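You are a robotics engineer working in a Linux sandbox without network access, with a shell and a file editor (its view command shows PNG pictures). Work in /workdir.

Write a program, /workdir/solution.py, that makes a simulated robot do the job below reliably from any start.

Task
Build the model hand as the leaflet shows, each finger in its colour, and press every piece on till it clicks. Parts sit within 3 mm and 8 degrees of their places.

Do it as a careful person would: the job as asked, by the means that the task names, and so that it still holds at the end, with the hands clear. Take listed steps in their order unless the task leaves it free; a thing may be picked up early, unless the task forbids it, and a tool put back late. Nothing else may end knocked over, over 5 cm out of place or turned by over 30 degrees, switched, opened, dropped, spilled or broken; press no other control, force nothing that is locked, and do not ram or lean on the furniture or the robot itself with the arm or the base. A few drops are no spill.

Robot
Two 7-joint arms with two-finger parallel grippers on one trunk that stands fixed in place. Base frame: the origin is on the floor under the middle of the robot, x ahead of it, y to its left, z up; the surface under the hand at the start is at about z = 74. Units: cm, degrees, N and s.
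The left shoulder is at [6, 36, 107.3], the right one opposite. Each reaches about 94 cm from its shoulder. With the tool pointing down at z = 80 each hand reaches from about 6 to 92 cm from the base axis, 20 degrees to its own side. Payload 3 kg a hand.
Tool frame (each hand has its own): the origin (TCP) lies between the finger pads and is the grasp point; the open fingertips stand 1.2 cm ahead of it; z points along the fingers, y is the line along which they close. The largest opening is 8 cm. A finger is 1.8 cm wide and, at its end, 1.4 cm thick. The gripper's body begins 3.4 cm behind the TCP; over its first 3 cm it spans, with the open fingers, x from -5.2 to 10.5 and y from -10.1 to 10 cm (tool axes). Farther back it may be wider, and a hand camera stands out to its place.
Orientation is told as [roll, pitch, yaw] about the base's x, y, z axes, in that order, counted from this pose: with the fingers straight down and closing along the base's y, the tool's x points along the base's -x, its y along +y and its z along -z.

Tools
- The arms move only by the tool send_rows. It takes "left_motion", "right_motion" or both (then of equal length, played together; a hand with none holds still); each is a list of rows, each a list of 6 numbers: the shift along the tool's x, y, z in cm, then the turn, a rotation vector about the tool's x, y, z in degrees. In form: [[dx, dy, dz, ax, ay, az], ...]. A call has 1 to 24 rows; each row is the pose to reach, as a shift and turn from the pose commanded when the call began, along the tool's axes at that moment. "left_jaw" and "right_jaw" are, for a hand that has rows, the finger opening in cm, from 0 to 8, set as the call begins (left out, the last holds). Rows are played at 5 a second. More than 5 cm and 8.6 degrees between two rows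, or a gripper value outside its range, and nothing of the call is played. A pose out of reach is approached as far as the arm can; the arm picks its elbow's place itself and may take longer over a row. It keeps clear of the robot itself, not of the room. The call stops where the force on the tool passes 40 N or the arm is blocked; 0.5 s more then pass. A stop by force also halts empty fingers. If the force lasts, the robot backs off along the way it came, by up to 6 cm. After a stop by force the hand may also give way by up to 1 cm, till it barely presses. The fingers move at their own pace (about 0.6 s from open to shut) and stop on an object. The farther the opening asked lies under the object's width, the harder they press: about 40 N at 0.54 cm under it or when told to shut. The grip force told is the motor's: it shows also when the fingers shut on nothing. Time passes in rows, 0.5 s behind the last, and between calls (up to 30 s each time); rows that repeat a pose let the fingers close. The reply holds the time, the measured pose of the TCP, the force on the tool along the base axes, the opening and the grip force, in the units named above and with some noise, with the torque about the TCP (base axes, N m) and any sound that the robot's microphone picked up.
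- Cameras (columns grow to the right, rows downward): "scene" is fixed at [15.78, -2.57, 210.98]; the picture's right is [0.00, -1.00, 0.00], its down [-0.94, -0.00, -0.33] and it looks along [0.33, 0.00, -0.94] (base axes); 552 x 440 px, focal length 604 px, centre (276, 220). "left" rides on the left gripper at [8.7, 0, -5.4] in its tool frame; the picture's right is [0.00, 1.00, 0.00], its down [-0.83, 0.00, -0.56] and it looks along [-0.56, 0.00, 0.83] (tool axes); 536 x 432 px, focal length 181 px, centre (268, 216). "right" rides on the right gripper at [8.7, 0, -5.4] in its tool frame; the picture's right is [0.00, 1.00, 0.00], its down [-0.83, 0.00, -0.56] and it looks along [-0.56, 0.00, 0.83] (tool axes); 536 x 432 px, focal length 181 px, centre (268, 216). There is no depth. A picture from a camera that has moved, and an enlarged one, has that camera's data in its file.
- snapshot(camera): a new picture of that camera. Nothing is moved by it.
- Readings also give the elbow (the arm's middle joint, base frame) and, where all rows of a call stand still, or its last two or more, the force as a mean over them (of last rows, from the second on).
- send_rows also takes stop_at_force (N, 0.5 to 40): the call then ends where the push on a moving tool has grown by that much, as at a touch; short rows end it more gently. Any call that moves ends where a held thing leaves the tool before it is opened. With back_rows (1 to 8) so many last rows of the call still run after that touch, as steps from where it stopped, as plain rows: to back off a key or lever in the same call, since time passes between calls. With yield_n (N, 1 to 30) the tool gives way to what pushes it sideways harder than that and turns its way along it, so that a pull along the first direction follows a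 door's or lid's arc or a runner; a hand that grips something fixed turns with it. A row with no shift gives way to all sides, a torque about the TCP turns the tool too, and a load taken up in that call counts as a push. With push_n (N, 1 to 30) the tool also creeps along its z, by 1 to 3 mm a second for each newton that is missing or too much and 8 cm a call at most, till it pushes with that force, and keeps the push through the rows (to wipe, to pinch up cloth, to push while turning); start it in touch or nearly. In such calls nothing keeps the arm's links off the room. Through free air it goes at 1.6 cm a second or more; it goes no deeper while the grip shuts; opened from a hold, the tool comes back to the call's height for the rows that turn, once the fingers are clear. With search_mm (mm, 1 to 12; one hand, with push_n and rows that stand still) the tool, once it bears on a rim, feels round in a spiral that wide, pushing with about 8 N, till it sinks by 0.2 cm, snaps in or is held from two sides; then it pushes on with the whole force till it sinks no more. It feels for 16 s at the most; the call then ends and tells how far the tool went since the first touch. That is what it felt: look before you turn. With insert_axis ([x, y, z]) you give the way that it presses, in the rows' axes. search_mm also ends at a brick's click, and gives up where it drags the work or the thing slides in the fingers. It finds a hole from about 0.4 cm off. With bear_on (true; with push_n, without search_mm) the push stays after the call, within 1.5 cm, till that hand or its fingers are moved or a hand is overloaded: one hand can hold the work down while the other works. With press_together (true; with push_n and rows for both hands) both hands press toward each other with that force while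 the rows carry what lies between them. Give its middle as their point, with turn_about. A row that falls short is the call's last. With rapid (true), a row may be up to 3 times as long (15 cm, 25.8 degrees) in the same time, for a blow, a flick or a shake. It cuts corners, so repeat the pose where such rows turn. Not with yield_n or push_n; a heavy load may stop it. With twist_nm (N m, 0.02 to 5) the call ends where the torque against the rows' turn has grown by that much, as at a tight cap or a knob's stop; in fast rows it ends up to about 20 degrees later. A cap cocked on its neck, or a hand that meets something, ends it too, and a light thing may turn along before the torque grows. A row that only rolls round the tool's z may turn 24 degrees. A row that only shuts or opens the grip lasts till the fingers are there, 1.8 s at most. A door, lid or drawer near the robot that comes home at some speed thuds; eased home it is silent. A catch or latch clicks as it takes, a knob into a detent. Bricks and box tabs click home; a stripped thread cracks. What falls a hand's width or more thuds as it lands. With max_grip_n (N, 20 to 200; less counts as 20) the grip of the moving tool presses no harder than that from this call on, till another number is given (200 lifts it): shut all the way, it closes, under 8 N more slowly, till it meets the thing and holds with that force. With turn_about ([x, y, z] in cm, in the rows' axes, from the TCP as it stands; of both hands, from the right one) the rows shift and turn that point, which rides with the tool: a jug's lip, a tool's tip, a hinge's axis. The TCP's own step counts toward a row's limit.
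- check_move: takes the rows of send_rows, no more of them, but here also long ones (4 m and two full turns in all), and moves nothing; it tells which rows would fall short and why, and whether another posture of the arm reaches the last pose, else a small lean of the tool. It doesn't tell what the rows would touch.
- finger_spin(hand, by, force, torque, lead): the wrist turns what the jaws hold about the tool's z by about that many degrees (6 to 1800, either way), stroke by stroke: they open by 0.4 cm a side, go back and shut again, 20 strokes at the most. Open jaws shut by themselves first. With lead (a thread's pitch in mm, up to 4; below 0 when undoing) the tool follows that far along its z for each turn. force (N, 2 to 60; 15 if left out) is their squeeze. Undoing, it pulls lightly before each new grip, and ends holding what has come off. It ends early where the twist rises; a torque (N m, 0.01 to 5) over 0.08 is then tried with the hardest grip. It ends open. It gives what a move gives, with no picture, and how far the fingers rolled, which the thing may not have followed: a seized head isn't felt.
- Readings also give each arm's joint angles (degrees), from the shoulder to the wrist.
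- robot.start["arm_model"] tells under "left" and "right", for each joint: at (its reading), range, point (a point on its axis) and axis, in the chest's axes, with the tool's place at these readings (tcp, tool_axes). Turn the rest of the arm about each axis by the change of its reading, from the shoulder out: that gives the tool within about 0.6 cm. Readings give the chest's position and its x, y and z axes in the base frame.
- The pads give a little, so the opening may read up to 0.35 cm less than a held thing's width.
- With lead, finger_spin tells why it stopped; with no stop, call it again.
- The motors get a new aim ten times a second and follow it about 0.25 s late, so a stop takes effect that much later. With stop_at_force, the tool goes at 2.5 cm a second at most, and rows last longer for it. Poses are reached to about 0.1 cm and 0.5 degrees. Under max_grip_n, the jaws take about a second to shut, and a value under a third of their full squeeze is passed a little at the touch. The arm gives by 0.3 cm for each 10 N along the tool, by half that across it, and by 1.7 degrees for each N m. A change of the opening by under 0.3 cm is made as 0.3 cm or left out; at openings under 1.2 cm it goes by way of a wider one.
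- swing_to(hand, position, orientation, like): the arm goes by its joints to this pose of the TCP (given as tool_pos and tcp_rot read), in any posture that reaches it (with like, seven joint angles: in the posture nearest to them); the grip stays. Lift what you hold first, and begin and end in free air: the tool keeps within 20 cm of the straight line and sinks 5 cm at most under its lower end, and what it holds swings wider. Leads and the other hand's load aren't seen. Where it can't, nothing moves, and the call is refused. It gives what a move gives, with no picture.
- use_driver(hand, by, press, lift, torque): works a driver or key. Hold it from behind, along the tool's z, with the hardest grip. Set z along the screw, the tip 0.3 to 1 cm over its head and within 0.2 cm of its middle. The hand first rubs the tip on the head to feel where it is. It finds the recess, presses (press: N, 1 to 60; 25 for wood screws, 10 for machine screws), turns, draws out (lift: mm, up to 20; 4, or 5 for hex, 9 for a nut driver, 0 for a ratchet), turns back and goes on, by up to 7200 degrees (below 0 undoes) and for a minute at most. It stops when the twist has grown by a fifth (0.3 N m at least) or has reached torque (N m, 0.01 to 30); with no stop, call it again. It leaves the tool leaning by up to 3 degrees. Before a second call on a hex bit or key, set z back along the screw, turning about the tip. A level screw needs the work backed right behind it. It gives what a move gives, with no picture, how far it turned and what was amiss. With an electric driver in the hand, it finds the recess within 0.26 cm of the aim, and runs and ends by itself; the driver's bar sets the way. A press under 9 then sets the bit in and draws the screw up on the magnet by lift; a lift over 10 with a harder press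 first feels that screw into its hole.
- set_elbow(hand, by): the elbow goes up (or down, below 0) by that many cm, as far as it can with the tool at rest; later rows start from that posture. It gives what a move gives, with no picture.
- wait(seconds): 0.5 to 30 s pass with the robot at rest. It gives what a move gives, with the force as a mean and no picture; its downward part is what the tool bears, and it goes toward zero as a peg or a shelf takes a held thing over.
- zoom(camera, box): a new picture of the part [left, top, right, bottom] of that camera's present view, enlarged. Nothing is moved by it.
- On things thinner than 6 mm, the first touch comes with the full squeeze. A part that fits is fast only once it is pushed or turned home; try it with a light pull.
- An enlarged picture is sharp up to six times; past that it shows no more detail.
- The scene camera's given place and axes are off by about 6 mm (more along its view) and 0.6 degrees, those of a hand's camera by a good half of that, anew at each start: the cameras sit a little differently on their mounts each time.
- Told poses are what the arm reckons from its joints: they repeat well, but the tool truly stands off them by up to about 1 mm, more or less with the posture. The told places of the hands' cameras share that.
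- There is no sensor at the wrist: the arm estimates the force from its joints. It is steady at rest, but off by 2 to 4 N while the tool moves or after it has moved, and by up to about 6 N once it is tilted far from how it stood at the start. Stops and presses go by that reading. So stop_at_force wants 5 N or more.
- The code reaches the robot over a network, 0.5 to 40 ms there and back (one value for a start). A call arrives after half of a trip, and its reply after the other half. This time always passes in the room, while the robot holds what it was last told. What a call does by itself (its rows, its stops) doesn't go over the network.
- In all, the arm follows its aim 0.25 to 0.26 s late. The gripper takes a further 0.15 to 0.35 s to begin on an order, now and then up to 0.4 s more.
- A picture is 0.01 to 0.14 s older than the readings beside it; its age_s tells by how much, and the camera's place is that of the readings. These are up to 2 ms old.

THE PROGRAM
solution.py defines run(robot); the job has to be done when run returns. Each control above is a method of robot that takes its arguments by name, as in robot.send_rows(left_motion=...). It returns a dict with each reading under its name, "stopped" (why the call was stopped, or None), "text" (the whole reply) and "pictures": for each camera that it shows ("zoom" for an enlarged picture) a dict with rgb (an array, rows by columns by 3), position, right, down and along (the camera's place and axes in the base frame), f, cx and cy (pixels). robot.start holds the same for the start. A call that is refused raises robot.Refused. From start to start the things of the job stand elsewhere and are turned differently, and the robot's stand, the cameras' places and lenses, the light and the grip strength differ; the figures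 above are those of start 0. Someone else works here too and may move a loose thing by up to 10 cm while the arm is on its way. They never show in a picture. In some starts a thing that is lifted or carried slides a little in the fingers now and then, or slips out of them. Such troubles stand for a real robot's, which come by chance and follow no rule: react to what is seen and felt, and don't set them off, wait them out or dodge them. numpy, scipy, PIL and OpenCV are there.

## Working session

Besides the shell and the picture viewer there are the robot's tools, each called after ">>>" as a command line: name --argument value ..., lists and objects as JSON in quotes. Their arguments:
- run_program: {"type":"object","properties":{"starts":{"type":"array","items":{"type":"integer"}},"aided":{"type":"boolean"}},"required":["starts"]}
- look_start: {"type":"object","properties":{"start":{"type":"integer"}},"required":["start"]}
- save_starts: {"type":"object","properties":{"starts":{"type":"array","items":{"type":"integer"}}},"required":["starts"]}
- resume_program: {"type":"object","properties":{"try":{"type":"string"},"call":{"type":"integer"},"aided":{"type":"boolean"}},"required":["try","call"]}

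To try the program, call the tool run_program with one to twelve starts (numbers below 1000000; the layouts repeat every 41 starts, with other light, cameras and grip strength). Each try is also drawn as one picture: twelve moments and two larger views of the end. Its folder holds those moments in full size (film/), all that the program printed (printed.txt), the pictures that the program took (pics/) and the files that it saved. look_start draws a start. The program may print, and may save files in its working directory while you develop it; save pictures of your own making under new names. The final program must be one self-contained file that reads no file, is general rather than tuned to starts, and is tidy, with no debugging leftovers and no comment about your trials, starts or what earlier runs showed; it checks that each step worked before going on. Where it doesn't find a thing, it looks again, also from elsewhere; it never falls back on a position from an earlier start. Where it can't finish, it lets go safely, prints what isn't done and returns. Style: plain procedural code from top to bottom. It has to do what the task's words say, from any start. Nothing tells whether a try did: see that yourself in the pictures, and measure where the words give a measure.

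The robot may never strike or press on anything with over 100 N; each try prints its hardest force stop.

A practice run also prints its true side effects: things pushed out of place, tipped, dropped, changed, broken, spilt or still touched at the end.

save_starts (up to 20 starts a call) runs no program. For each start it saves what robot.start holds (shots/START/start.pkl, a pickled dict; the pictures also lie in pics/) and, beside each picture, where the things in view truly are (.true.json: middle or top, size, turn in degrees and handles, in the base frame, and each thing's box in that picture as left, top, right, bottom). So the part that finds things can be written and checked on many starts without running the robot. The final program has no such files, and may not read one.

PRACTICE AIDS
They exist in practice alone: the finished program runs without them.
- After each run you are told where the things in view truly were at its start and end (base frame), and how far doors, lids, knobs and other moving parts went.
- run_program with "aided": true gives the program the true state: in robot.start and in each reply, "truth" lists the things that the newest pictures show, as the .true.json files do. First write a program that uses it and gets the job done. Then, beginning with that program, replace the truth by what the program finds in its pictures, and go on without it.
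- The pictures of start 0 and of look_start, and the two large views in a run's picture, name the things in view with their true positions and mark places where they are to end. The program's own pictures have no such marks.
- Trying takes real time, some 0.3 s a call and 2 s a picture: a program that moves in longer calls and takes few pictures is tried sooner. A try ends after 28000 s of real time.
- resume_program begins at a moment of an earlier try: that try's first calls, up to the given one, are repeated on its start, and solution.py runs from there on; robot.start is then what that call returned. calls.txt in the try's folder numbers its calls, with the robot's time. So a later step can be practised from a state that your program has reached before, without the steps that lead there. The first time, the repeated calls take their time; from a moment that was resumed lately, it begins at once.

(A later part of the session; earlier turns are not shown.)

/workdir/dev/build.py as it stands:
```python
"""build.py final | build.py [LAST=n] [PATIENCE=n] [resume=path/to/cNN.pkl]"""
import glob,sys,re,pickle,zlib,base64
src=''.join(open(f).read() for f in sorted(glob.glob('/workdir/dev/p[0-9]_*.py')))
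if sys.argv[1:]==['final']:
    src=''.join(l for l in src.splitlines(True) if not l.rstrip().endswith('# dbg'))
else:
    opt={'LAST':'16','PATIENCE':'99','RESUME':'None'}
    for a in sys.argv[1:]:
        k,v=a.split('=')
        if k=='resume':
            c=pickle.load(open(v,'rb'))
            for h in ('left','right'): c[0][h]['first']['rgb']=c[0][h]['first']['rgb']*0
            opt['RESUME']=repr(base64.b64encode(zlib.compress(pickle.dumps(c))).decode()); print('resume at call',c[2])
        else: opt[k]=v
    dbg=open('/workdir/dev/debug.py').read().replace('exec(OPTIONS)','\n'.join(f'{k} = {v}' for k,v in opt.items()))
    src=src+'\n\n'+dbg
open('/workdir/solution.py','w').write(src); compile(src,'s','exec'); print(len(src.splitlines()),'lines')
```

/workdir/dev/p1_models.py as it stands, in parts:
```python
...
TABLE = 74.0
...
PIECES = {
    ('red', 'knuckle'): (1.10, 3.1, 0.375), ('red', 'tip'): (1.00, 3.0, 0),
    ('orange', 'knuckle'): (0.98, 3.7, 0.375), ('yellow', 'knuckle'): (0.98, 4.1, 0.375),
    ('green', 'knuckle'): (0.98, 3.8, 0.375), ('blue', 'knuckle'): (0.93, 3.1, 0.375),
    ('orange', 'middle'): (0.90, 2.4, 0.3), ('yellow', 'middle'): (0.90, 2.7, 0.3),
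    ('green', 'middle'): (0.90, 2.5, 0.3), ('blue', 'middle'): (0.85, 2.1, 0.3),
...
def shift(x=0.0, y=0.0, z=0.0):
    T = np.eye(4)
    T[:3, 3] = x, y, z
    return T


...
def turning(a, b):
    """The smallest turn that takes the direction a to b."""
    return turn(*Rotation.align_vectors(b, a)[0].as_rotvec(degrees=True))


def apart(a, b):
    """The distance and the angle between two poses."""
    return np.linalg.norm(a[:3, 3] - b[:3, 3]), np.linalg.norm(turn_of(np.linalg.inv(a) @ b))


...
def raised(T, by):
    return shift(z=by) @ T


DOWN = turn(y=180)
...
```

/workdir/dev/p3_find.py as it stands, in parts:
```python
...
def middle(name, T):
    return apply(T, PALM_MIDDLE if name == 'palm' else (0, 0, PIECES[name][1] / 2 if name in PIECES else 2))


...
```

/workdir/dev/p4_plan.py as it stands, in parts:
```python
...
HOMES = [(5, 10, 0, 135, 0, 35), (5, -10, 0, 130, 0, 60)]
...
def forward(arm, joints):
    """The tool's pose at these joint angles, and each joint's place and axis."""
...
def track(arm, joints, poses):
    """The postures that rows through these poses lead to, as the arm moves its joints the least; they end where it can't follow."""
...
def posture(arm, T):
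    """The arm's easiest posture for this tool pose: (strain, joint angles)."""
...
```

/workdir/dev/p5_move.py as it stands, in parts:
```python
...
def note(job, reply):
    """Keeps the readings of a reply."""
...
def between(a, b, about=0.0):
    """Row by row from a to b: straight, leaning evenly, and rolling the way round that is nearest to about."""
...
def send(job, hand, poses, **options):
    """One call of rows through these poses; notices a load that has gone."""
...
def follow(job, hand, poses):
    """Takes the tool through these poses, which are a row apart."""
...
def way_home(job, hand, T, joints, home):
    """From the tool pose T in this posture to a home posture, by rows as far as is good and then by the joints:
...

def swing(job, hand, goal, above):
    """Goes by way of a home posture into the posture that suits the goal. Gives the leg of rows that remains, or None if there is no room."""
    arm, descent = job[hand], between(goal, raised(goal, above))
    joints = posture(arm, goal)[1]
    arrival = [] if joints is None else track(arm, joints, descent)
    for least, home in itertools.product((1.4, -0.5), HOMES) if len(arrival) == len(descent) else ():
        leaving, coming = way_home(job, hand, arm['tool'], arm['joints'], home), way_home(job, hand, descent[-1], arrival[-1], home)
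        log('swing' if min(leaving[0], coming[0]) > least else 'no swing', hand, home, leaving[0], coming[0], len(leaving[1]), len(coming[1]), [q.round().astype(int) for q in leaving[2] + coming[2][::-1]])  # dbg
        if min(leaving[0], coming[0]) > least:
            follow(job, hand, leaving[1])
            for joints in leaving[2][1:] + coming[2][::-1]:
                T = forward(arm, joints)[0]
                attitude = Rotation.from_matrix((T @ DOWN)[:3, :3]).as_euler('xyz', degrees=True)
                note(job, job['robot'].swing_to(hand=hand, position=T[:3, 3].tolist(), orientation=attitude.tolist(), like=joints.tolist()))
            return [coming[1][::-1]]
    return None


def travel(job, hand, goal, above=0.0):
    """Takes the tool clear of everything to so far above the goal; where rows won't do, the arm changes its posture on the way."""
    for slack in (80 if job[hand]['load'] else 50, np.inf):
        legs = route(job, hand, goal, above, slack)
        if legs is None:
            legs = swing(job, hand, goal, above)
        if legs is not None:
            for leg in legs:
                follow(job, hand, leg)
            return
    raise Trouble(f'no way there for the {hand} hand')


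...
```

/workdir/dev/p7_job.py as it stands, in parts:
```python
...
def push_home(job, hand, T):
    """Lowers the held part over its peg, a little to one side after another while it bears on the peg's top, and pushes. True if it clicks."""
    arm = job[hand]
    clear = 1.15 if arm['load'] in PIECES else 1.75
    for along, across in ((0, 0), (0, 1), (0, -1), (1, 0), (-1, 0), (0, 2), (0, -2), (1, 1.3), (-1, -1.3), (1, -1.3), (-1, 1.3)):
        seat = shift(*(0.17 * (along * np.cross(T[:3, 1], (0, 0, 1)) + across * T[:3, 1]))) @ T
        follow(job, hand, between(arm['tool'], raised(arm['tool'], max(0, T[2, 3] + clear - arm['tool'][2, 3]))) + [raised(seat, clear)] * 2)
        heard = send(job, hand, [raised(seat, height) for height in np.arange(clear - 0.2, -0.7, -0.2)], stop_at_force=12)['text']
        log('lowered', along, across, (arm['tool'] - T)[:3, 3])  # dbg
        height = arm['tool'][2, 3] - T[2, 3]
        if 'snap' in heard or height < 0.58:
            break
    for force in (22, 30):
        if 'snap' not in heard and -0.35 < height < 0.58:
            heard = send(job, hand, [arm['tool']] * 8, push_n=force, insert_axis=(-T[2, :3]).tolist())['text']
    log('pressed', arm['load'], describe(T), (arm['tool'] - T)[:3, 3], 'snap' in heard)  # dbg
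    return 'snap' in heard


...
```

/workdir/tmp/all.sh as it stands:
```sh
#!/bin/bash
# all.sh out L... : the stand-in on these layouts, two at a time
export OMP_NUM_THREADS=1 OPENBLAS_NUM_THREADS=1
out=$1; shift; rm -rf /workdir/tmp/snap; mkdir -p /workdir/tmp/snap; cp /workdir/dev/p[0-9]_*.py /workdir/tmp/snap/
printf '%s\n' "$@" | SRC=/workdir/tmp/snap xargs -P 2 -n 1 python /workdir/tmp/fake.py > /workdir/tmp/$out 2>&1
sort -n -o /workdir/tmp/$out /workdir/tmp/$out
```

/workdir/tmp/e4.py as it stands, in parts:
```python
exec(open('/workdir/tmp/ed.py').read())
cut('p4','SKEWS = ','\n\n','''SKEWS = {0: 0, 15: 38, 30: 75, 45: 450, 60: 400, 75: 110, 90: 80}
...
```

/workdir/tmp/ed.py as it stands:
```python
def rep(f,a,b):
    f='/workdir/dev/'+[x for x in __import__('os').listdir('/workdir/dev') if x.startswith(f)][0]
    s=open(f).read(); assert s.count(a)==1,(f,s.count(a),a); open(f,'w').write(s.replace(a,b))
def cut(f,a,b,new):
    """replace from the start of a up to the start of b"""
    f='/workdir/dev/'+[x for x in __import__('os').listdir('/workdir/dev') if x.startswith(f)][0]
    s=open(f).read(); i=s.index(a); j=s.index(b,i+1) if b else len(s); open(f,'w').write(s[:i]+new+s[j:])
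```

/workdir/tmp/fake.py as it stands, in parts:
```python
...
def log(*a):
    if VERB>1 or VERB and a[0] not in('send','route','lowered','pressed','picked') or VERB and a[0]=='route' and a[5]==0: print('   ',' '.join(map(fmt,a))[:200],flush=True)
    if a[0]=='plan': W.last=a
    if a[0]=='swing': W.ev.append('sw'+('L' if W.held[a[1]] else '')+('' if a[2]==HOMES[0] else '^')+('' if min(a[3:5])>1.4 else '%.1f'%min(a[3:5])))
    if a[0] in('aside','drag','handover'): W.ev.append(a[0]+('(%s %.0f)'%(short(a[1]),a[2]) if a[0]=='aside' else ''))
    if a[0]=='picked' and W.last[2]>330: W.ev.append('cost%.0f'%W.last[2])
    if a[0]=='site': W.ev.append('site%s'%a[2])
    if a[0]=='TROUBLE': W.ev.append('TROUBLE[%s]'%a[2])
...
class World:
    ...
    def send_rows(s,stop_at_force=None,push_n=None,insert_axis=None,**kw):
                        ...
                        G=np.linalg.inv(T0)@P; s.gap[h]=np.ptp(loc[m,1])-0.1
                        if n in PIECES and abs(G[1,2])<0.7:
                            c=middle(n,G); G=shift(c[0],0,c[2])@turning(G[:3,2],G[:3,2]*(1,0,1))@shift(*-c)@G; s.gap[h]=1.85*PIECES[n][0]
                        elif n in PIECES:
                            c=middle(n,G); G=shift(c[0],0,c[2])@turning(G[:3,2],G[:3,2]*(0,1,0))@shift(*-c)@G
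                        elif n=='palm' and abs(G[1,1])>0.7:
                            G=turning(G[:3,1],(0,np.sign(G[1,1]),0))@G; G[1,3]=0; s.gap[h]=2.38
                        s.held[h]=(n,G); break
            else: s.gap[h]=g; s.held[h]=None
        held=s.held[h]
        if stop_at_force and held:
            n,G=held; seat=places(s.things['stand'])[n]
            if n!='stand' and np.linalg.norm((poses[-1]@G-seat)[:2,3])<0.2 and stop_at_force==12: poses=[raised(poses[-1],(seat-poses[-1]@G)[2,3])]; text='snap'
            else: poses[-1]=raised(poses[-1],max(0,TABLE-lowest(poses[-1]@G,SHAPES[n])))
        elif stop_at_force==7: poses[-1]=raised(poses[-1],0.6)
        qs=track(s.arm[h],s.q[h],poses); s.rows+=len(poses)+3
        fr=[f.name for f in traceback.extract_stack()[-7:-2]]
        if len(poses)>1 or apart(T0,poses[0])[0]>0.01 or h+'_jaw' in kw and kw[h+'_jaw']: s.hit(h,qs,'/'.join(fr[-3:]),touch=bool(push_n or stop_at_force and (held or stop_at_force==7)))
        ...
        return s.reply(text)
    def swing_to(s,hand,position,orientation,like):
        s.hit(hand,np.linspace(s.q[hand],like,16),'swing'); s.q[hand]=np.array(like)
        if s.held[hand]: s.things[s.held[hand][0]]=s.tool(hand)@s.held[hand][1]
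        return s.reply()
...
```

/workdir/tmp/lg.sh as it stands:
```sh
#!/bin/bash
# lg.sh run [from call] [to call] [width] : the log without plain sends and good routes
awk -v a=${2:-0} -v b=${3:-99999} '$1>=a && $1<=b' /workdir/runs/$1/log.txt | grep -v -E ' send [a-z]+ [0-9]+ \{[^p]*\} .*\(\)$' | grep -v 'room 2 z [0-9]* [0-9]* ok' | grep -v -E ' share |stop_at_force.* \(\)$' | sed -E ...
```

```bash
cd /workdir; cat > tmp/e5.py <<'EOF'
exec(open('/workdir/tmp/ed.py').read())
cut('p5','def swing','def travel','''def swing(job, hand, goal, above):
    """Goes by way of a home posture into the posture that suits the goal. Gives the leg of rows that remains, or None if there is no room."""
    arm, descent = job[hand], between(goal, raised(goal, above))
    joints = posture(arm, goal)[1]
    arrival = [] if joints is None else track(arm, joints, descent)
    best = -0.3, None, None
    for home in HOMES:
        if len(arrival) == len(descent) and best[0] < 1.5:
            leaving, coming = way_home(job, hand, arm['tool'], arm['joints'], home), way_home(job, hand, descent[-1], arrival[-1], home)
            best = max(best, (min(leaving[0], coming[0]), leaving, coming), key=lambda way: way[0])
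    _, leaving, coming = best
    log('swing' if leaving else 'no swing', hand, best[0], leaving and (len(leaving[1]), len(coming[1]), [q.round().astype(int) for q in leaving[2] + coming[2][::-1]]))  # dbg
    if leaving is None:
        return None
    follow(job, hand, leaving[1])
    for joints in leaving[2][1:] + coming[2][::-1]:
        T = forward(arm, joints)[0]
        attitude = Rotation.from_matrix((T @ DOWN)[:3, :3]).as_euler('xyz', degrees=True)
        note(job, job['robot'].swing_to(hand=hand, position=T[:3, 3].tolist(), orientation=attitude.tolist(), like=joints.tolist()))
        log('swung', joints.round().astype(int), arm['joints'].round().astype(int), np.array(apart(T, arm['tool'])))  # dbg
    return [coming[1][::-1]]


''')
s=open('/workdir/tmp/fake.py').read()
s=s.replace("""+('' if a[2]==HOMES[0] else '^')+('' if min(a[3:5])>1.4 else '%.1f'%min(a[3:5])))""","""+('' if a[2]>1.4 else '%.1f'%a[2]))""").replace("not in('send','route',","not in('send','swung','route',")
open('/workdir/tmp/fake.py','w').write(s)
EOF
python tmp/e5.py; python dev/build.py; (bash tmp/all.sh o2.txt $(seq 0 40) > /dev/null 2>&1 &) ; sleep 5
```

```text
1811 lines
```

>>> run_program --starts '[82]' --aided true

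```text
start 82: the program ran to its end; ended at 1140 s after 826 calls; force stops 0; side effects: none; picture: runs/033_start82/film.png
truly, at the start (base frame, cm): wrist stand middle [55.3, -4.6, 77.8], turned -148.0 degrees; printed palm middle [88.7, -25.2, 75.2], turned 135.0 degrees; red knuckle joint middle [62.0, 34.4, 75.0], turned 57.0 degrees; red finger tip middle [73.3, -7.9, 74.9], turned 170.0 degrees; orange knuckle joint middle [76.1, 7.9, 74.9], turned -56.0 degrees; orange finger joint middle [68.4, -2.6, 74.9], turned 2.0 degrees; orange finger tip middle [73.0, 16.3, 74.8], turned -172.0 degrees; yellow knuckle joint middle [60.5, -17.9, 74.9], turned 86.0 degrees; yellow finger joint middle [78.0, 14.1, 74.9], turned -46.0 degrees; yellow finger tip middle [69.9, -15.9, 74.8], turned -98.0 degrees; green knuckle joint middle [50.5, -22.5, 74.9], turned -157.0 degrees; green finger joint middle [51.9, 24.9, 74.9], turned 143.0 degrees; green finger tip middle [70.6, 10.4, 74.8], turned -73.0 degrees; blue knuckle joint middle [75.8, -13.9, 74.9], turned 118.0 degrees; blue finger joint middle [55.9, -39.3, 74.8], turned 149.0 degrees; blue finger tip middle [68.0, 5.3, 74.7], turned -64.0 degrees
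truly, at the end (base frame, cm): wrist stand middle [47.9, -2.1, 77.8], turned -1.0 degrees; printed palm middle [46.2, -2.1, 85.0], turned -1.0 degrees; red knuckle joint middle [41.2, -2.0, 85.8], turned 97.0 degrees; red finger tip middle [41.2, -2.0, 88.5], turned 54.0 degrees; orange knuckle joint middle [44.5, -2.1, 90.8], turned -59.0 degrees; orange finger joint middle [44.5, -2.1, 93.7], turned -180.0 degrees; orange finger tip middle [44.5, -2.1, 95.6], turned -145.0 degrees; yellow knuckle joint middle [46.8, -2.1, 91.3], turned -89.0 degrees; yellow finger joint middle [46.8, -2.0, 94.6], turned -81.0 degrees; yellow finger tip middle [46.8, -2.0, 96.7], turned -88.0 degrees; green knuckle joint middle [49.1, -2.1, 90.8], turned -125.0 degrees; green finger joint middle [49.1, -2.1, 93.9], turned -131.0 degrees; green finger tip middle [49.1, -2.2, 96.0], turned -87.0 degrees; blue knuckle joint middle [51.4, -2.1, 89.8], turned -93.0 degrees; blue finger joint middle [51.5, -2.2, 92.3], turned -92.0 degrees; blue finger tip middle [51.5, -2.2, 93.9], turned -84.0 degrees
green knuckle: it slipped out of the fingers
orange middle: the fingers shut without it
orange tip: it slipped out of the fingers
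The model hand is built.
```

View /workdir/runs/033_start82/film.png

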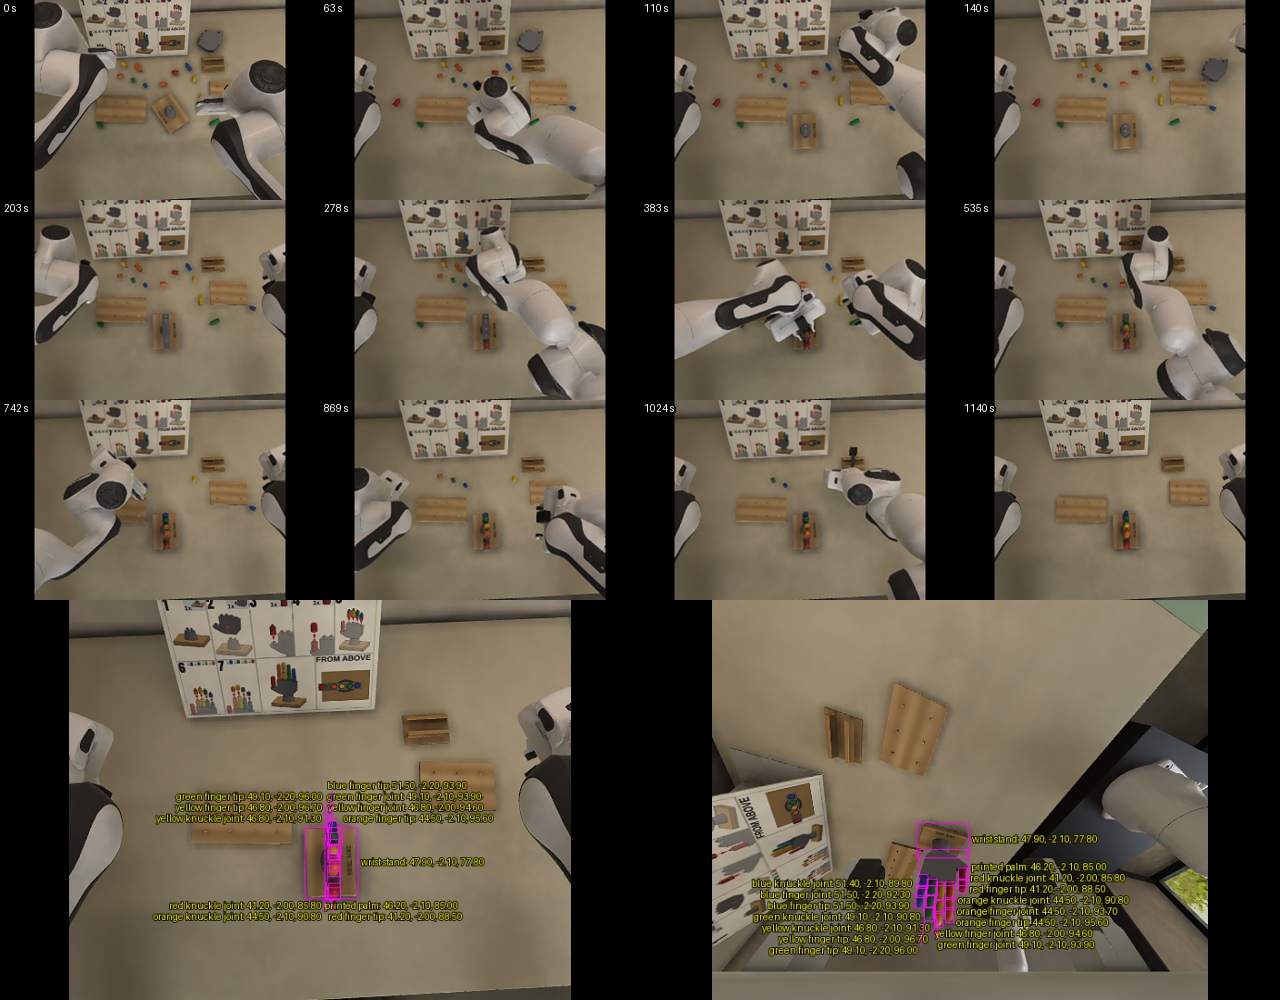

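```bash
cd /workdir; bash tmp/lg.sh 033_start82 | grep -E 'TROUBLE|STEP|swung|swing|lowered|pressed|picked|REFUSED|check_move|aside' | cut -c1-170; cat tmp/o2.txt | sed -E 's/aside\([a-z]+ /as(/g; s/stand:site//; s/ +/ /g'
```

```text
37 t62 r95 picked stand 0.09 3.71 3.64
46 t77 r123 STEP 15
79 t147 r184 picked palm 0.08 2.20 2.27
108 t190 r249 lowered 0 0 [0.04 -0.06 0.01]
109 t193 r253 pressed palm (180 21) [0.04 -0.03 -0.12] True
111 t195 r255 STEP 14
130 t217 r283 picked (red knuckle) 0.08 1.98 2.19
142 t232 r308 lowered 0 0 [0.04 0.04 0.22]
143 t235 r312 pressed (red knuckle) (-174 -70) [-0.03 -0.05 -0.06] True
145 t238 r315 STEP 13
163 t264 r341 picked (red tip) 0.09 1.80 2.77
165 t266 r347 aside (red tip) 82.17 ([63.89 -10.94 75.69] (23 -35))
185 t294 r381 swing right 1.50 (9 14 ([24 11 -18 135 6 35 -19] [5 10 0 135 0 35 -14] [5 10 0 135 0 35 47] [-24 11 28 135 -9 35 53]))
187 t300 r384 swung [5 10 0 135 0 35 -14] [5 10 0 135 0 35 -15] [0.04 0.22]
188 t302 r386 swung [5 10 0 135 0 35 47] [7 10 -2 135 1 35 46] [0.09 0.16]
189 t303 r387 swung [-24 11 28 135 -9 35 53] [-21 11 26 135 -9 35 53] [0.08 0.23]
193 t310 r393 picked (red tip) 0.02 1.84 1.99
207 t330 r426 lowered 0 0 [0.01 -0.01 0.2 ]
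207 t330 r426 pressed (red tip) (180 -70) [0.01 -0.01 0.2 ] True
209 t334 r430 STEP 12
220 t348 r447 swing left 1.50 (13 17 ([46 13 -40 135 14 36 -118] [5 10 0 135 0 35 -107] [5 10 0 135 0 35 -75] [-13 11 18 135 -6 35 -71]))
222 t355 r451 swung [5 10 0 135 0 35 -107] [5 10 0 135 0 35 -107] [0.15 0.33]
223 t356 r453 swung [5 10 0 135 0 35 -75] [8 10 -3 135 1 35 -76] [0.15 0.25]
224 t358 r453 swung [-13 11 18 135 -6 35 -71] [-10 10 15 135 -5 35 -72] [0.14 0.22]
227 t364 r460 picked (orange knuckle) 0.03 1.80 1.96
240 t380 r484 lowered 0 0 [-0.08 -0.08 0.49]
241 t382 r488 pressed (orange knuckle) (-150 54) [-0.06 -0.08 -0.06] True
243 t384 r491 STEP 11
258 t403 r509 picked (yellow knuckle) 0.05 1.76 1.88
272 t424 r540 lowered 0 0 [0.05 -0. 0.1 ]
273 t426 r544 pressed (yellow knuckle) (180 55) [0.05 0.03 -0.1 ] True
275 t428 r548 STEP 10
292 t448 r565 picked (green knuckle) 0.04 1.80 1.92
296 t453 r572 TROUBLE (green knuckle) it slipped out of the fingers
333 t492 r634 picked (green knuckle) 0.05 1.80 1.93
345 t508 r659 lowered 0 0 [-0. -0.03 0.11]
345 t508 r659 pressed (green knuckle) (180 54) [-0. -0.03 0.11] True
347 t511 r662 STEP 9
367 t536 r686 picked (blue knuckle) 0.08 1.69 1.85
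369 t538 r690 aside (blue knuckle) 26.75 ([48.42 -19.62 75.39] (131 0))
392 t563 r720 picked (blue knuckle) 0.07 1.73 1.85
404 t579 r748 lowered 0 0 [-0.01 0.01 0.09]
404 t579 r748 pressed (blue knuckle) (180 66) [-0.01 0.01 0.09] True
406 t582 r751 STEP 8
425 t609 r777 picked (orange middle) 0.08 0.00 1.79
427 t611 r778 TROUBLE (orange middle) the fingers shut without it
427 t611 r780 swing right 1.50 (15 9 ([83 51 -81 130 62 60 14] [5 10 0 135 0 35 54] [5 10 0 135 0 35 -107] [7 10 -2 135 1 35 -107]))
429 t620 r786 swung [5 10 0 135 0 35 54] [6 10 -1 135 0 35 54] [0.1 0.1]
430 t625 r790 swung [5 10 0 135 0 35 -107] [4 10 1 135 0 35 -107] [0.11 0.14]
431 t626 r790 swung [7 10 -2 135 1 35 -107] [4 10 1 135 0 35 -107] [0.1 0.22]
469 t669 r855 picked (orange middle) 0.05 3.17 3.20
471 t672 r863 aside (orange middle) 68.72 ([63.56 34.74 75.61] (54 0))
493 t704 r911 picked (orange middle) 0.10 1.66 1.80
494 t706 r914 swing left 1.50 (8 32 ([-17 11 21 135 -7 35 -42] [5 10 0 135 0 35 -47] [5 10 0 135 0 35 -35] [24 11 -18 135 6 35 -40]))
496 t710 r919 swung [5 10 0 135 0 35 -47] [4 10 1 135 0 35 -46] [0.12 0.14]
497 t711 r921 swung [5 10 0 135 0 35 -35] [5 10 0 135 0 35 -36] [0.1 0.28]
498 t712 r922 swung [24 11 -18 135 6 35 -40] [20 10 -15 135 5 35 -38] [0.17 0.17]
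507 t727 r947 lowered 0 0 [0.02 0.05 0.05]
508 t729 r953 pressed (orange middle) (173 -70) [0.03 -0.08 -0.24] True
510 t732 r957 STEP 7
531 t758 r982 picked (yellow middle) 0.07 1.62 2.69
549 t777 r1014 lowered 0 0 [-0.02 -0.04 0.11]
550 t779 r1020 pressed (yellow middle) (5 -69) [0.03 -0.07 -0.18] True
552 t781 r1023 STEP 6
571 t806 r1050 picked (green middle) 0.07 3.28 3.41
572 t807 r1052 aside (green middle) 36.31 ([63.21 34.81 75.49] (19 0))
596 t834 r1080 picked (green middle) 0.05 1.66 1.80
608 t857 r1117 lowered 0 0 [-0.03 -0.05 0.06]
609 t859 r1124 pressed (green middle) (179 51) [0.04 -0.08 -0.14] True
611 t862 r1128 STEP 5
611 t862 r1129 swing left 1.50 (10 9 ([-40 42 73 108 -24 84 -111] [5 10 0 135 0 35 -122] [5 10 0 135 0 35 -107] [7 10 -2 135 1 35 -107]))
613 t869 r1134 swung [5 10 0 135 0 35 -122] [4 10 1 135 0 35 -122] [0.15 0.14]
614 t870 r1135 swung [5 10 0 135 0 35 -107] [6 10 -1 135 0 35 -107] [0.16 0.25]
615 t871 r1135 swung [7 10 -2 135 1 35 -107] [6 10 -1 135 0 35 -107] [0.16 0.17]
628 t885 r1149 picked (blue middle) 0.03 1.58 1.70
641 t904 r1186 lowered 0 0 [0.02 -0.01 0.03]
641 t904 r1186 pressed (blue middle) (179 55) [0.02 -0.01 0.03] True
643 t906 r1190 STEP 4
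661 t930 r1213 picked (orange tip) 0.03 1.55 1.99
666 t939 r1226 TROUBLE (orange tip) it slipped out of the fingers
706 t991 r1301 picked (orange tip) 0.09 1.40 2.24
723 t1009 r1337 lowered 0 0 [-0.02 -0.05 0.27]
724 t1011 r1345 pressed (orange tip) (179 56) [0.03 -0.1 -0.18] True
726 t1014 r1351 STEP 3
742 t1036 r1371 picked (yellow tip) 0.14 1.55 1.66
754 t1050 r1398 lowered 0 0 [-0.02 0.03 0.02]
755 t1052 r1407 pressed (yellow tip) (179 58) [0.03 0.13 -0.22] True
757 t1055 r1412 STEP 2
772 t1073 r1428 picked (green tip) 0.05 1.55 1.66
785 t1088 r1453 lowered 0 0 [-0.02 -0.02 0.03]
785 t1088 r1453 pressed (green tip) (-175 57) [-0.02 -0.02 0.03] True
787 t1091 r1456 STEP 1
805 t1110 r1472 picked (blue tip) 0.06 1.48 1.55
818 t1127 r1503 lowered 0 0 [0.01 -0.03 -0.04]
819 t1129 r1511 pressed (blue tip) (-175 69) [0.09 -0.11 -0.28] True
821 t1132 r1516 STEP 0
0 built 15 76s | [48. -2.] | palm:drag,handover | rt:sw,as(101),swL | ok:sw | bk:as(27) | ym:sw | gm:cost386,as(36) | yt:sw
1 built 15 127s | [48. 0.] | palm:handover | rk:as(61) | rt:as(63) | ok:sw | yk:sw | gk:sw | bk:cost423,as(29),sw1.4,sw | bm:cost508,as(30),sw | yt:as(90),sw | gt:as(32)
2 built 15 99s | [ 48. -10.] | palm:handover | rt:sw,as(47) | yk:sw | gk:as(87) | om:cost343,as(56)
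3 built 15 143s | [39. 0.] | palm:drag,handover | rt:sw,as(60) | ok:as(29) | yk:sw,as(83) | om:swL | ym:sw | gm:sw,sw | bm:cost402,as(37) | gt:sw | bt:sw
4 built 15 151s | [48. 6.] | palm:handover | rk:sw,as(55),sw,swL | rt:sw,swL | ok:sw0.6 | yk:sw | gk:cost422 | bk:cost513,as(25) | ym:sw,cost331,as(32) | bm:sw | ot:as(73) | yt:sw | gt:as(16)
6 built 15 82s | [48. -4.] | palm:handover | rt:sw | bk:sw | om:as(72),sw | ot:as(61) | yt:sw
5 built 15 151s | [43. 0.] | palm:drag,handover,sw | rt:sw,as(113) | bk:cost357,as(23) | bm:as(24) | ot:as(62) | gt:as(23) | bt:cost342,as(17)
8 built 15 122s | [48. -4.] | rk:sw | bk:as(30) | ym:as(25) | gm:as(30) | ot:sw0.4
7 built 15 243s | [39. 0.] | palm:handover | rt:as(72),as(139) | yk:sw | ym:sw | gm:as(32) | ot:as(76) | bt:as(37)
9 built 15 149s | [41. 0.] | palm:drag,handover | rk:sw,as(62) | ok:as(23) | gk:sw,cost1165,as(20),HIT finger -0.1 gk put_down/let_go/jaws | om:as(56) | yt:sw | bt:sw,as(24)
10 built 15 138s | [48. 0.] | palm:drag,handover | rk:as(47),swL | ok:sw,sw,as(25) | yk:sw,cost616 | ym:sw | bm:as(26) | ot:sw0.1,as(83),swL1.1,sw,swL | yt:sw | gt:as(16)
11 built 15 106s | [39. -2.] | palm:drag,handover,sw | rt:swL | ok:sw | yk:as(72) | ot:sw,sw | yt:sw | gt:swL | bt:sw1.1
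13 built 15 80s | [46. -6.] | palm:as(46) | rt:as(53),swL | bk:sw | om:sw | bm:sw,sw,cost389 | bt:sw
12 built 15 100s | [48. 0.] | palm:drag,handover | rt:as(91) | ok:sw | yk:sw,sw,as(29) | gt:sw | bt:sw
15 built 15 97s | [48. 2.] | palm:cost345,handover,sw | rt:as(63),swL | ym:swL | bt:sw0.3,HIT arms -1.5 swing,as(25),swL-0.1
14 built 15 118s | [42. 0.] | palm:handover | yk:sw | gk:TROUBLE[the fingers shut without it] | bk:cost852,as(16) | om:sw,as(57) | yt:as(20) | bt:as(22)
17 built 15 52s | [48. -8.] | palm:handover | rt:as(54),swL | bk:as(46) | om:as(67) | gm:as(31) | bt:sw,sw0.7
16 built 15 78s | [39. 0.] | palm:drag,handover | rt:as(46),swL | ok:as(29) | gk:sw | om:sw | gt:cost353,as(27) | bt:as(37)
18 built 11 64s | [48. 0.] | rk:sw,sw | rt:as(54),swL,sw | yk:sw | gk:sw | om:as(63) | ym:as(24),sw | bm:as(21) | GAVE UP | sw | as(505) | as(505) | as(505) | as(505) | TROUBLE[no grip on it will do] | as(505) | as(505) | as(505) | as(505) | TROUBLE[no grip on it will do] | as(505) | as(505) | as(505) | as(505) | TROUBLE[no grip on it will do] | as(505) | as(505) | as(505) | as(505) | TROUBLE[no grip on it will do]
19 built 15 90s | [39. -4.] | palm:drag,handover,sw | rt:cost415,as(49) | ok:as(18),sw | om:as(71),swL | gm:sw | gt:as(31) | bt:as(26)
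20 built 15 134s | [39. 8.] | palm:handover | rk:as(73) | rt:as(69) | bk:sw | ot:as(92),swL | bt:as(38)
21 built 15 146s | [39. 0.] | palm:drag,handover | rt:sw | ok:TROUBLE[the fingers shut without it] | yk:sw,cost355,as(49) | om:as(75) | ym:as(28) | gm:sw,as(31) | ot:sw,as(69) | bt:sw
22 built 15 102s | [42. 0.] | rt:as(44) | gk:as(14) | ym:as(15) | ot:as(60) | yt:sw | gt:as(23) | bt:as(24)
23 built 15 119s | [48. -6.] | palm:drag,handover,sw | rt:as(56),swL,sw | yk:as(537),sw | ym:sw | bm:as(43) | ot:HIT arms -0.6 close_views/travel/follow | gt:sw
25 built 15 115s | [ 48. -10.] | palm:handover | rt:sw | yk:as(34) | gk:sw,as(42) | om:cost386,as(66) | yt:sw,swL
24 built 15 247s | [39. -6.] | palm:handover,sw | rk:as(65),swL | rt:as(151) | ok:sw,as(26) | yk:sw | bk:as(37) | om:as(88) | gm:as(33) | yt:sw | bt:as(32)
27 built 15 86s | [48. -4.] | palm:drag,handover | rk:as(53),swL | rt:as(50),swL,swL | yt:as(31) | bt:sw,as(31)
```

```bash
cd /workdir; bash tmp/lg.sh 033_start82 275 470 230 | grep -v -E 'swung|no swing|route|surveyed|s \(|mount'; bash tmp/lg.sh 033_start82 645 706 230 | grep -v -E 'swung|no swing|route|surveyed|s \(|mount'
```

```text
275 t428 r548 STEP 10
275 t428 r548 plan (green knuckle) 14.77 (right (113 -24) 3.32)
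286 t441 r560 inspected (green knuckle) 1.00 [0.16 6.59] ((gk [50.43 -22.44 74.95] 203 90 err [-0.07 0.06 0.05] -157.00 90))
286 t441 r560 plan (green knuckle) 14.78 (right (113 -24) 3.32)
292 t448 r565 picked (green knuckle) 0.04 1.80 1.92
296 t453 r572 send right 21 {} [50.2 -15.39 98.58] off [13.4 72.1] 0.00 [26 8 1 119 -6 74 -106] (heard: thud stopped in row 7 (right hand): the held thing left the tool
296 t453 r572 TROUBLE (green knuckle) it slipped out of the fingers
296 t453 r572 send:1073 < follow:1081 < travel:1202 < line_up:1583 < press_on:1630 < add_part:1676 < do_step:1699
321 t471 r614 plan (green knuckle) 16.14 (right (120 -35) 3.31)
327 t485 r627 neighbour short board 0.32 (0.11 0.16)
327 t485 r628 inspected (green knuckle) 1.00 [0.14 1.6 ] ((gk [53.05 -27.19 74.95] 210 90 err [-0.05 0.11 -0.05] -150.00 89))
327 t485 r628 plan (green knuckle) 16.69 (right (120 -35) 3.33)
333 t492 r634 picked (green knuckle) 0.05 1.80 1.93
339 t501 r647 sight 0.69 [0. 0.11 -0.08] [-0. -0. -0.] ((stand [48.13 -1.98 77.72] 0 0 err [0.23 0.12 -0.08] 0.00 0))
343 t505 r653 sight 0.75 [-0.27 -0.02 -0.02] [-0.02 -0. 0.02] ((stand [47.86 -2. 77.78] 0 0 err [-0.04 0.1 -0.02] 0.00 0))
343 t505 r654 grip (green knuckle) 0.75 1 [-0.05 0. -0. ] [-0. -0.73 0.01] ((gk [49.26 -2.16 93.15] 80 1 err [-0.04 0.04 0.05] -124.00 2))
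345 t508 r659 send right 9 {stop_at_force:12} [49.69 -2.05 91.07] off [0.76 0.24] 1.80 [36 43 -10 83 29 106 -159] (heard: snap touch8
345 t508 r659 lowered 0 0 [-0. -0.03 0.11]
345 t508 r659 pressed (green knuckle) (180 54) [-0. -0.03 0.11] True
347 t511 r662 STEP 9
347 t511 r662 plan (blue knuckle) 219.51 (right (28 0) 3.26)
359 t527 r678 inspected (blue knuckle) 1.00 [0.17 7.93] ((bk [75.77 -13.78 74.9 ] 117 90 err [-0.03 0.12 0. ] 118.00 89))
359 t527 r678 plan (blue knuckle) 219.54 (right (27 0) 3.25)
367 t536 r686 picked (blue knuckle) 0.08 1.69 1.85
369 t538 r690 aside (blue knuckle) 26.75 ([48.42 -19.62 75.39] (131 0))
374 t547 r704 send right 1 {stop_at_force:8} [48.42 -19.68 75.38] off [0.07 0.36] 1.69 [42 28 -15 142 32 14 -133] ( touch1
376 t549 r706 plan (blue knuckle) 18.00 (right (131 -24) 3.25)
385 t556 r713 inspected (blue knuckle) 1.00 [0.12 11.36] ((bk [48.51 -19.63 74.9 ] 220 90 err [-0.09 0.07 0. ] -140.00 89))
385 t556 r713 plan (blue knuckle) 17.89 (right (130 -24) 3.25)
392 t563 r720 picked (blue knuckle) 0.07 1.73 1.85
398 t572 r736 sight 0.80 [-0. -0. 0.] [-0. -0.01 0.05] ((stand [47.86 -2.01 77.8 ] 0 0 err [-0.04 0.09 0. ] -1.00 0))
402 t575 r741 sight 0.71 [-0. -0.02 -0.01] [-0.01 -0. 0.02] ((stand [47.86 -2.03 77.8 ] 0 0 err [-0.04 0.07 -0. ] -1.00 0))
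402 t575 r741 grip (blue knuckle) 0.78 1 [-0.02 0. -0.01] [0. 0.16 0. ] ((bk [51.34 -2.06 92.03] 95 0 err [-0.06 0.04 0.03] -93.00 1))
404 t579 r748 send right 9 {stop_at_force:12} [52.04 -2.03 90.14] off [0.74 0.23] 1.73 [40 61 -26 60 44 128 -162] (heard: snap touch8
404 t579 r748 lowered 0 0 [-0.01 0.01 0.09]
404 t579 r748 pressed (blue knuckle) (180 66) [-0.01 0.01 0.09] True
406 t582 r751 STEP 8
406 t582 r752 plan (orange middle) 32.87 (right (-88 -45) 3.20)
419 t602 r771 inspected (orange middle) 1.00 [0.11 4.44] ((om [68.39 -2.58 74.87] 2 90 err [-0.01 0.02 -0.03] 2.00 89))
419 t602 r772 plan (orange middle) 32.92 (right (-88 -45) 3.19)
425 t609 r777 picked (orange middle) 0.08 0.00 1.79
427 t611 r778 TROUBLE (orange middle) the fingers shut without it
427 t611 r778 pick:1439 < fetch:1489 < add_part:1673 < do_step:1699
427 t611 r780 swing right 1.50 (15 9 ([83 51 -81 130 62 60 14] [5 10 0 135 0 35 54] [5 10 0 135 0 35 -107] [7 10 -2 135 1 35 -107]))
455 t644 r831 plan (orange middle) 292.84 (left (176 -35) 4.60)
463 t662 r846 inspected (orange middle) 1.00 [0.12 0.73] ((om [75.62 -0.33 74.87] -5 90 err [-0.08 -0.03 -0.03] 175.00 88))
463 t662 r847 plan (orange middle) 292.58 (left (175 -35) 4.60)
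469 t669 r855 picked (orange middle) 0.05 3.17 3.20
653 t921 r1205 inspected (orange tip) 1.00 [0.08 6.19] ((ot [72.97 16.27 74.8 ] 188 90 err [-0.03 -0.03 0. ] -172.00 92))
653 t921 r1206 plan (orange tip) 252.85 (left (113 -45) 3.39)
661 t930 r1213 picked (orange tip) 0.03 1.55 1.99
666 t939 r1226 send left 24 {} [61.99 13.09 95.5 ] off [6.59 61.01] 0.00 [16 15 2 120 45 42 24] (heard: thud stopped in row 13 (left hand): the held thing left the tool
666 t939 r1226 TROUBLE (orange tip) it slipped out of the fingers
666 t939 r1226 send:1073 < follow:1081 < travel:1202 < line_up:1583 < press_on:1630 < add_part:1676 < do_step:1699
691 t962 r1274 plan (orange tip) 291.35 (left (178 -24) 3.64)
699 t980 r1290 neighbour long board 0.35 (0.13 0.00)
699 t980 r1290 inspected (orange tip) 1.00 [0.04 0.93] ((ot [64.67 8.18 74.8 ] 238 90 err [-0.13 -0.02 0. ] -122.00 90))
699 t980 r1292 plan (orange tip) 291.37 (left (178 -35) 3.64)
706 t991 r1301 picked (orange tip) 0.09 1.40 2.24
```

```bash
cd /workdir; cat > tmp/e6.py <<'EOF'
exec(open('/workdir/tmp/ed.py').read())
rep('p7',"""    for force in (22, 30):
        if 'snap' not in heard and -0.35 < height < 0.58:
            heard = send(job, hand, [arm['tool']] * 8, push_n=force, insert_axis=(-T[2, :3]).tolist())['text']
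""","""    for force in (22, 30) if 'snap' in heard or -0.35 < height < 0.58 else ():
        heard += send(job, hand, [arm['tool']] * 8, push_n=force, insert_axis=(-T[2, :3]).tolist())['text']
        if 'snap' in heard:
            break
""")
s=open('/workdir/tmp/fake.py').read()
s=s.replace("""            else: s.gap[h]=g; s.held[h]=None
""","""            else:
                if s.held[h] and s.held[h][0] in PIECES:
                    n=s.held[h][0]; P=s.things[n]
                    if 0.1<abs(P[2,2]) and P[2,2]<0.9:
                        c=middle(n,P); s.things[n]=shift(*c[:2],TABLE+PIECES[n][0])@turning(P[:3,2],P[:3,2]*(1,1,0))@shift(*-c)@P
                s.gap[h]=g; s.held[h]=None
""")
open('/workdir/tmp/fake.py','w').write(s)
EOF
sleep 240; python tmp/e6.py; cat tmp/o2.txt | sed -E 's/aside\([a-z]+ /as(/g; s/stand:site//; s/ +/ /g' | awk '$1>=26'
```

```text
27 built 15 86s | [48. -4.] | palm:drag,handover | rk:as(53),swL | rt:as(50),swL,swL | yt:as(31) | bt:sw,as(31)
26 built 15 163s | [41. 8.] | palm:handover | rk:as(66),sw | ot:as(107) | bt:as(41)
28 built 15 146s | [40. -8.] | palm:handover | rk:as(96) | rt:sw | om:as(92),sw | gm:sw,as(24) | bm:sw,as(40),swL | gt:as(20)
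29 built 15 125s | [39. 4.] | palm:drag,handover | rk:sw | gk:cost338,as(42) | om:as(69) | ym:sw,as(24)
30 built 15 106s | [ 39. -10.] | rk:HIT body -0.1 palm pick/travel/follow | ok:as(34),sw | bk:cost416 | ym:sw | ot:sw | yt:sw
31 built 15 179s | [39. -2.] | palm:drag,handover | rt:sw | ok:sw | yk:sw,cost727,as(51) | gk:as(36) | ym:sw,sw,cost340,as(31) | gm:as(34) | ot:as(79) | bt:sw
```

```bash
cd /workdir; python dev/build.py PATIENCE=12
```

```text
1812 lines
```

>>> run_program --starts '[95]' --aided true

```text
start 95: the program ran to its end; ended at 909 s after 649 calls; force stops 0; side effects: none; picture: runs/034_start95/film.png
truly, at the start (base frame, cm): wrist stand middle [59.6, -1.2, 77.8], turned 5.0 degrees; printed palm middle [92.7, -26.2, 78.7], turned -9.0 degrees; red knuckle joint middle [72.3, 36.6, 75.0], turned 65.0 degrees; red finger tip middle [54.8, 8.4, 74.9], turned -21.0 degrees; orange knuckle joint middle [81.0, 21.0, 74.9], turned -131.0 degrees; orange finger joint middle [71.0, -13.0, 74.9], turned -132.0 degrees; orange finger tip middle [55.9, 13.4, 74.8], turned -107.0 degrees; yellow knuckle joint middle [72.4, 5.8, 74.9], turned -153.0 degrees; yellow finger joint middle [55.3, 27.9, 74.9], turned -3.0 degrees; yellow finger tip middle [61.4, -11.3, 74.8], turned -3.0 degrees; green knuckle joint middle [74.2, -28.0, 75.0], turned -146.0 degrees; green finger joint middle [57.7, 34.7, 74.9], turned -38.0 degrees; green finger tip middle [83.6, 11.1, 74.8], turned -107.0 degrees; blue knuckle joint middle [55.2, -28.9, 74.9], turned -82.0 degrees; blue finger joint middle [89.5, -19.4, 74.8], turned -43.0 degrees; blue finger tip middle [78.7, -5.6, 74.7], turned -49.0 degrees
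truly, at the end (base frame, cm): wrist stand middle [45.9, -6.0, 77.8], turned -1.0 degrees; printed palm middle [44.2, -6.0, 85.0], turned -1.0 degrees; red knuckle joint middle [39.1, -5.9, 85.8], turned 96.0 degrees; red finger tip middle [39.1, -5.9, 88.3], turned 98.0 degrees; orange knuckle joint middle [42.5, -5.9, 90.8], turned -78.0 degrees; orange finger joint middle [42.5, -5.9, 93.7], turned -82.0 degrees; orange finger tip middle [42.6, -5.9, 95.6], turned -88.0 degrees; yellow knuckle joint middle [44.8, -6.0, 91.3], turned -92.0 degrees; yellow finger joint middle [44.8, -6.0, 94.6], turned -88.0 degrees; yellow finger tip middle [44.8, -5.9, 96.7], turned -94.0 degrees; green knuckle joint middle [47.1, -6.1, 90.8], turned 91.0 degrees; green finger joint middle [47.1, -6.1, 93.9], turned -87.0 degrees; green finger tip middle [47.2, -6.1, 95.8], turned -91.0 degrees; blue knuckle joint middle [49.4, -6.1, 89.8], turned -87.0 degrees; blue finger joint middle [49.4, -6.0, 92.3], turned -95.0 degrees; blue finger tip middle [49.4, -6.0, 93.9], turned -93.0 degrees
orange middle: it is not where it was seen
The model hand is built.
```

```bash
cd /workdir; bash tmp/lg.sh 034_start95 0 140 200 | grep -v -E 'swung|no swing|route|s \(|mount' | head -60;  bash tmp/lg.sh 034_start95 140 999 200 | grep -E 'TROUBLE|lowered [^0]|lowered 0 [^0]|REFUSED|check_move|inspected .* 0\.[0-6]'; cat tmp/o2.txt | sed -E 's/aside\([a-z]+ /as(/g; s/stand:site//; s/ +/ /g' | awk '$1>=32'
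```

```text
25 t23 r54 palm (0.81 0.79)
25 t23 r61 surveyed {near:26.50 left:64.00 right:-57.00} ((leaflet [87.5 12. 77.8] 2 0) (long board [66.15 28.61 77.8 ] 98 0) (short board [64.75 -25.33 77.8 ] 91 0) (stand [59.55 -1.09 77.8 ] 5 0 err
25 t23 r61 site 25.30 [46. -6.]
25 t23 r71 plan stand 3.70 (right (5 0) 5.04)
32 t56 r96 inspected stand 0.80 [0.17 0.16] ((stand [59.6 -1.26 77.8 ] 5 0 err [-0. -0.06 -0. ] 5.00 0))
32 t56 r96 plan stand 3.80 (right (5 0) 5.04)
38 t63 r104 picked stand 0.05 3.72 3.64
44 t69 r112 send right 1 {stop_at_force:8} [46. -5.95 79.25] off [0.5 0.17] 3.72 [50 24 -12 136 14 21 27] ( touch1
46 t72 r121 STEP 15
46 t72 r121 plan palm 254.46 (right (-9 29) 3.80)
54 t85 r135 inspected palm 0.81 [0.19 0.93] ((palm [92.58 -26.21 78.77] -9 0 err [-0.12 -0.01 0.07] -9.00 0))
54 t85 r135 plan palm 254.55 (right (-9 30) 3.80)
61 t94 r143 picked palm 0.04 2.38 2.40
63 t96 r147 aside palm 45.55 ([53.36 -41.32 80.65] (174 30))
69 t109 r170 send right 1 {stop_at_force:8} [53.38 -41.26 80.64] off [0.5 0.2] 2.38 [-19 30 13 118 -7 63 -175] ( touch1
71 t111 r173 plan palm 5.31 (right (174 0) 3.80)
79 t116 r181 inspected palm 0.96 [0.16 0.36] ((palm [51.35 -41.02 78.79] 174 1 err [-0.15 -0.02 0.09] 174.00 0))
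79 t116 r181 plan palm 5.12 (right (174 -1) 3.80)
87 t126 r189 picked palm 0.06 2.38 2.40
92 t133 r202 sight 0.88 [-0. -0.02 0. ] [0. 0. 0.] ((stand [45.99 -5.97 77.8 ] 0 0 err [-0.01 0.03 0. ] 0.00 0))
96 t136 r210 sight 0.80 [-0.23 -0. -0.06] [0.03 0. -0.01] ((stand [45.76 -5.98 77.74] 0 0 err [-0.24 0.02 -0.06] 0.00 0))
96 t136 r210 grip palm 0.74 1 [0.12 -0.01 0.11] [0.02 -0.18 0.04] ((palm [44.21 -5.96 88.83] 0 0 err [-0.19 0.04 -0.07] 0.00 1))
98 t140 r216 send right 12 {stop_at_force:12} [46.03 -5.97 87.09] off [0.72 0.35] 2.38 [11 13 24 137 -10 32 44] ( touch12
98 t140 r216 lowered 0 0 [0.06 0.01 0.07]
99 t143 r220 send right 8 {push_n:22 insert_axis:(-0.00 -0.00 1.00)} [46.01 -5.96 86.96] off [0.13 0.2 ] 2.38 [12 13 24 137 -10 32 44] (heard: snap)
99 t143 r220 pressed palm (0 0) [0.04 0.02 -0.06] True
101 t146 r223 STEP 14
101 t146 r224 plan (red knuckle) 208.65 (left (156 20) 3.60)
110 t157 r236 neighbour long board 0.36 (0.21 0.09)
110 t157 r236 inspected (red knuckle) 1.00 [0.22 29.48] ((rk [72.35 36.59 75.07] 65 90 err [0.05 -0.01 0.07] 65.00 89))
110 t157 r237 plan (red knuckle) 214.31 (left (155 20) 3.60)
117 t164 r243 picked (red knuckle) 0.03 2.02 2.20
123 t172 r254 sight 0.28 [0.12 -0.09 0.08] [0. 0. 0.] ((stand [45.89 -6.06 77.88] 0 0 err [-0.11 -0.06 0.08] 0.00 0))
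128 t176 r261 sight 0.50 [0.14 0.18 0. ] [-0.02 0. 0.01] ((stand [45.91 -5.9 77.8 ] 0 0 err [-0.09 0.1 0. ] 0.00 0))
128 t176 r261 grip (red knuckle) 0.77 1 [-0.05 -0. -0.06] [0. -0.08 0.03] ((rk [38.89 -6.03 87.91] 48 0 err [-0.01 -0.13 0.01] 97.00 0))
130 t180 r266 send left 9 {stop_at_force:12} [38.77 -6.11 86.8 ] off [0.92 0.2 ] 2.02 [67 23 2 133 -96 66 -26] ( touch7
130 t180 r266 lowered 0 0 [0.03 -0.01 0.27]
131 t182 r270 send left 8 {push_n:22 insert_axis:(-0.94 0.00 0.34)} [38.68 -6.14 86.53] off [0.29 0.74] 2.02 [67 24 2 133 -96 67 -25] (heard: snap)
131 t182 r270 pressed (red knuckle) (-174 -70) [-0.06 -0.04 0. ] True
133 t184 r273 STEP 13
133 t184 r274 plan (red tip) 212.77 (left (70 -35) 3.38)
145 t202 r293 inspected (red tip) 1.00 [0.28 13.75] ((rt [54.78 8.21 74.97] -21 90 err [-0.02 -0.19 0.07] -21.00 92))
167 t230 r331 inspected (red tip) 1.00 [0.08 5.78] ((rt [47.47 20.03 74.97] 179 90 err [-0.03 -0.07 0.07] 179.00 92))
204 t289 r406 inspected (orange knuckle) 1.00 [0.19 4.99] ((ok [81.15 20.79 74.95] 229 90 err [0.15 -0.21 0.05] -131.00 90))
243 t346 r473 inspected (yellow knuckle) 1.00 [0.2 0.96] ((yk [72.45 5.67 74.95] 207 90 err [0.05 -0.13 0.05] -153.00 90))
314 t448 r608 inspected (blue knuckle) 1.00 [0.16 7.03] ((bk [55.16 -28.87 74.9 ] -82 90 err [-0.04 0.03 0. ] -82.00 89))
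352 t516 r683 inspected (orange middle) 0.00 False ()
352 t516 r683 TROUBLE (orange middle) it is not where it was seen
389 t568 r751 inspected (orange middle) 1.00 [0.04 10.97] ((om [72.73 -19.46 74.87] 230 90 err [-0.07 0.04 -0.03] -130.00 88))
487 t684 r922 inspected (blue middle) 1.00 [0.19 1.21] ((bm [89.38 -19.53 74.82] -43 90 err [-0.12 -0.13 0.02] -43.00 89))
621 t871 r1197 inspected (blue tip) 1.00 [0.09 4.27] ((bt [78.64 -5.6 74.76] -49 90 err [-0.06 0. 0.06] -49.00 93))
32 built 15 118s | [39. 0.] | palm:handover | rt:sw | yk:as(61) | gk:HIT arms -1.6 line_up/travel/follow | ym:sw | gm:as(19) | bm:sw | yt:as(28)
33 built 15 100s | [40. 0.] | palm:handover | rk:as(62),sw,sw | ok:sw | yk:sw | bk:as(35)
34 built 15 142s | [41. 0.] | palm:handover | rk:as(48),swL | rt:as(65) | yk:sw | bk:cost366,as(14) | om:swL | ym:sw,as(34) | gm:as(21) | bm:as(26) | ot:sw
35 built 15 73s | [48. 2.] | palm:handover | rk:sw | gk:sw | bm:as(22) | ot:sw | gt:as(22) | bt:swL
36 built 15 155s | [ 48. -10.] | palm:cost452,as(130),swL | rk:as(100),sw,swL | rt:sw | gk:as(58) | om:cost364,as(113),sw | ym:as(47) | gm:cost369,as(41) | bm:swL | yt:sw | gt:as(101),sw
37 built 15 102s | [48. 0.] | ok:sw,as(45) | ym:as(35),sw0.6 | ot:as(90) | gt:sw
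38 built 15 69s | [48. 4.] | palm:handover | rt:sw,as(42) | ok:sw,as(39) | yk:sw | om:sw,as(50) | gm:sw,as(39) | bm:cost339,as(24) | yt:sw | gt:sw
39 built 15 50s | [39. 0.] | palm:drag,handover | rt:sw,sw,as(48) | ym:sw,sw
40 built 15 51s | [39. 0.] | palm:handover,sw | rt:as(41),swL | yk:sw | gk:sw | om:sw,swL | ym:sw | ot:as(65) | bt:as(24)
```

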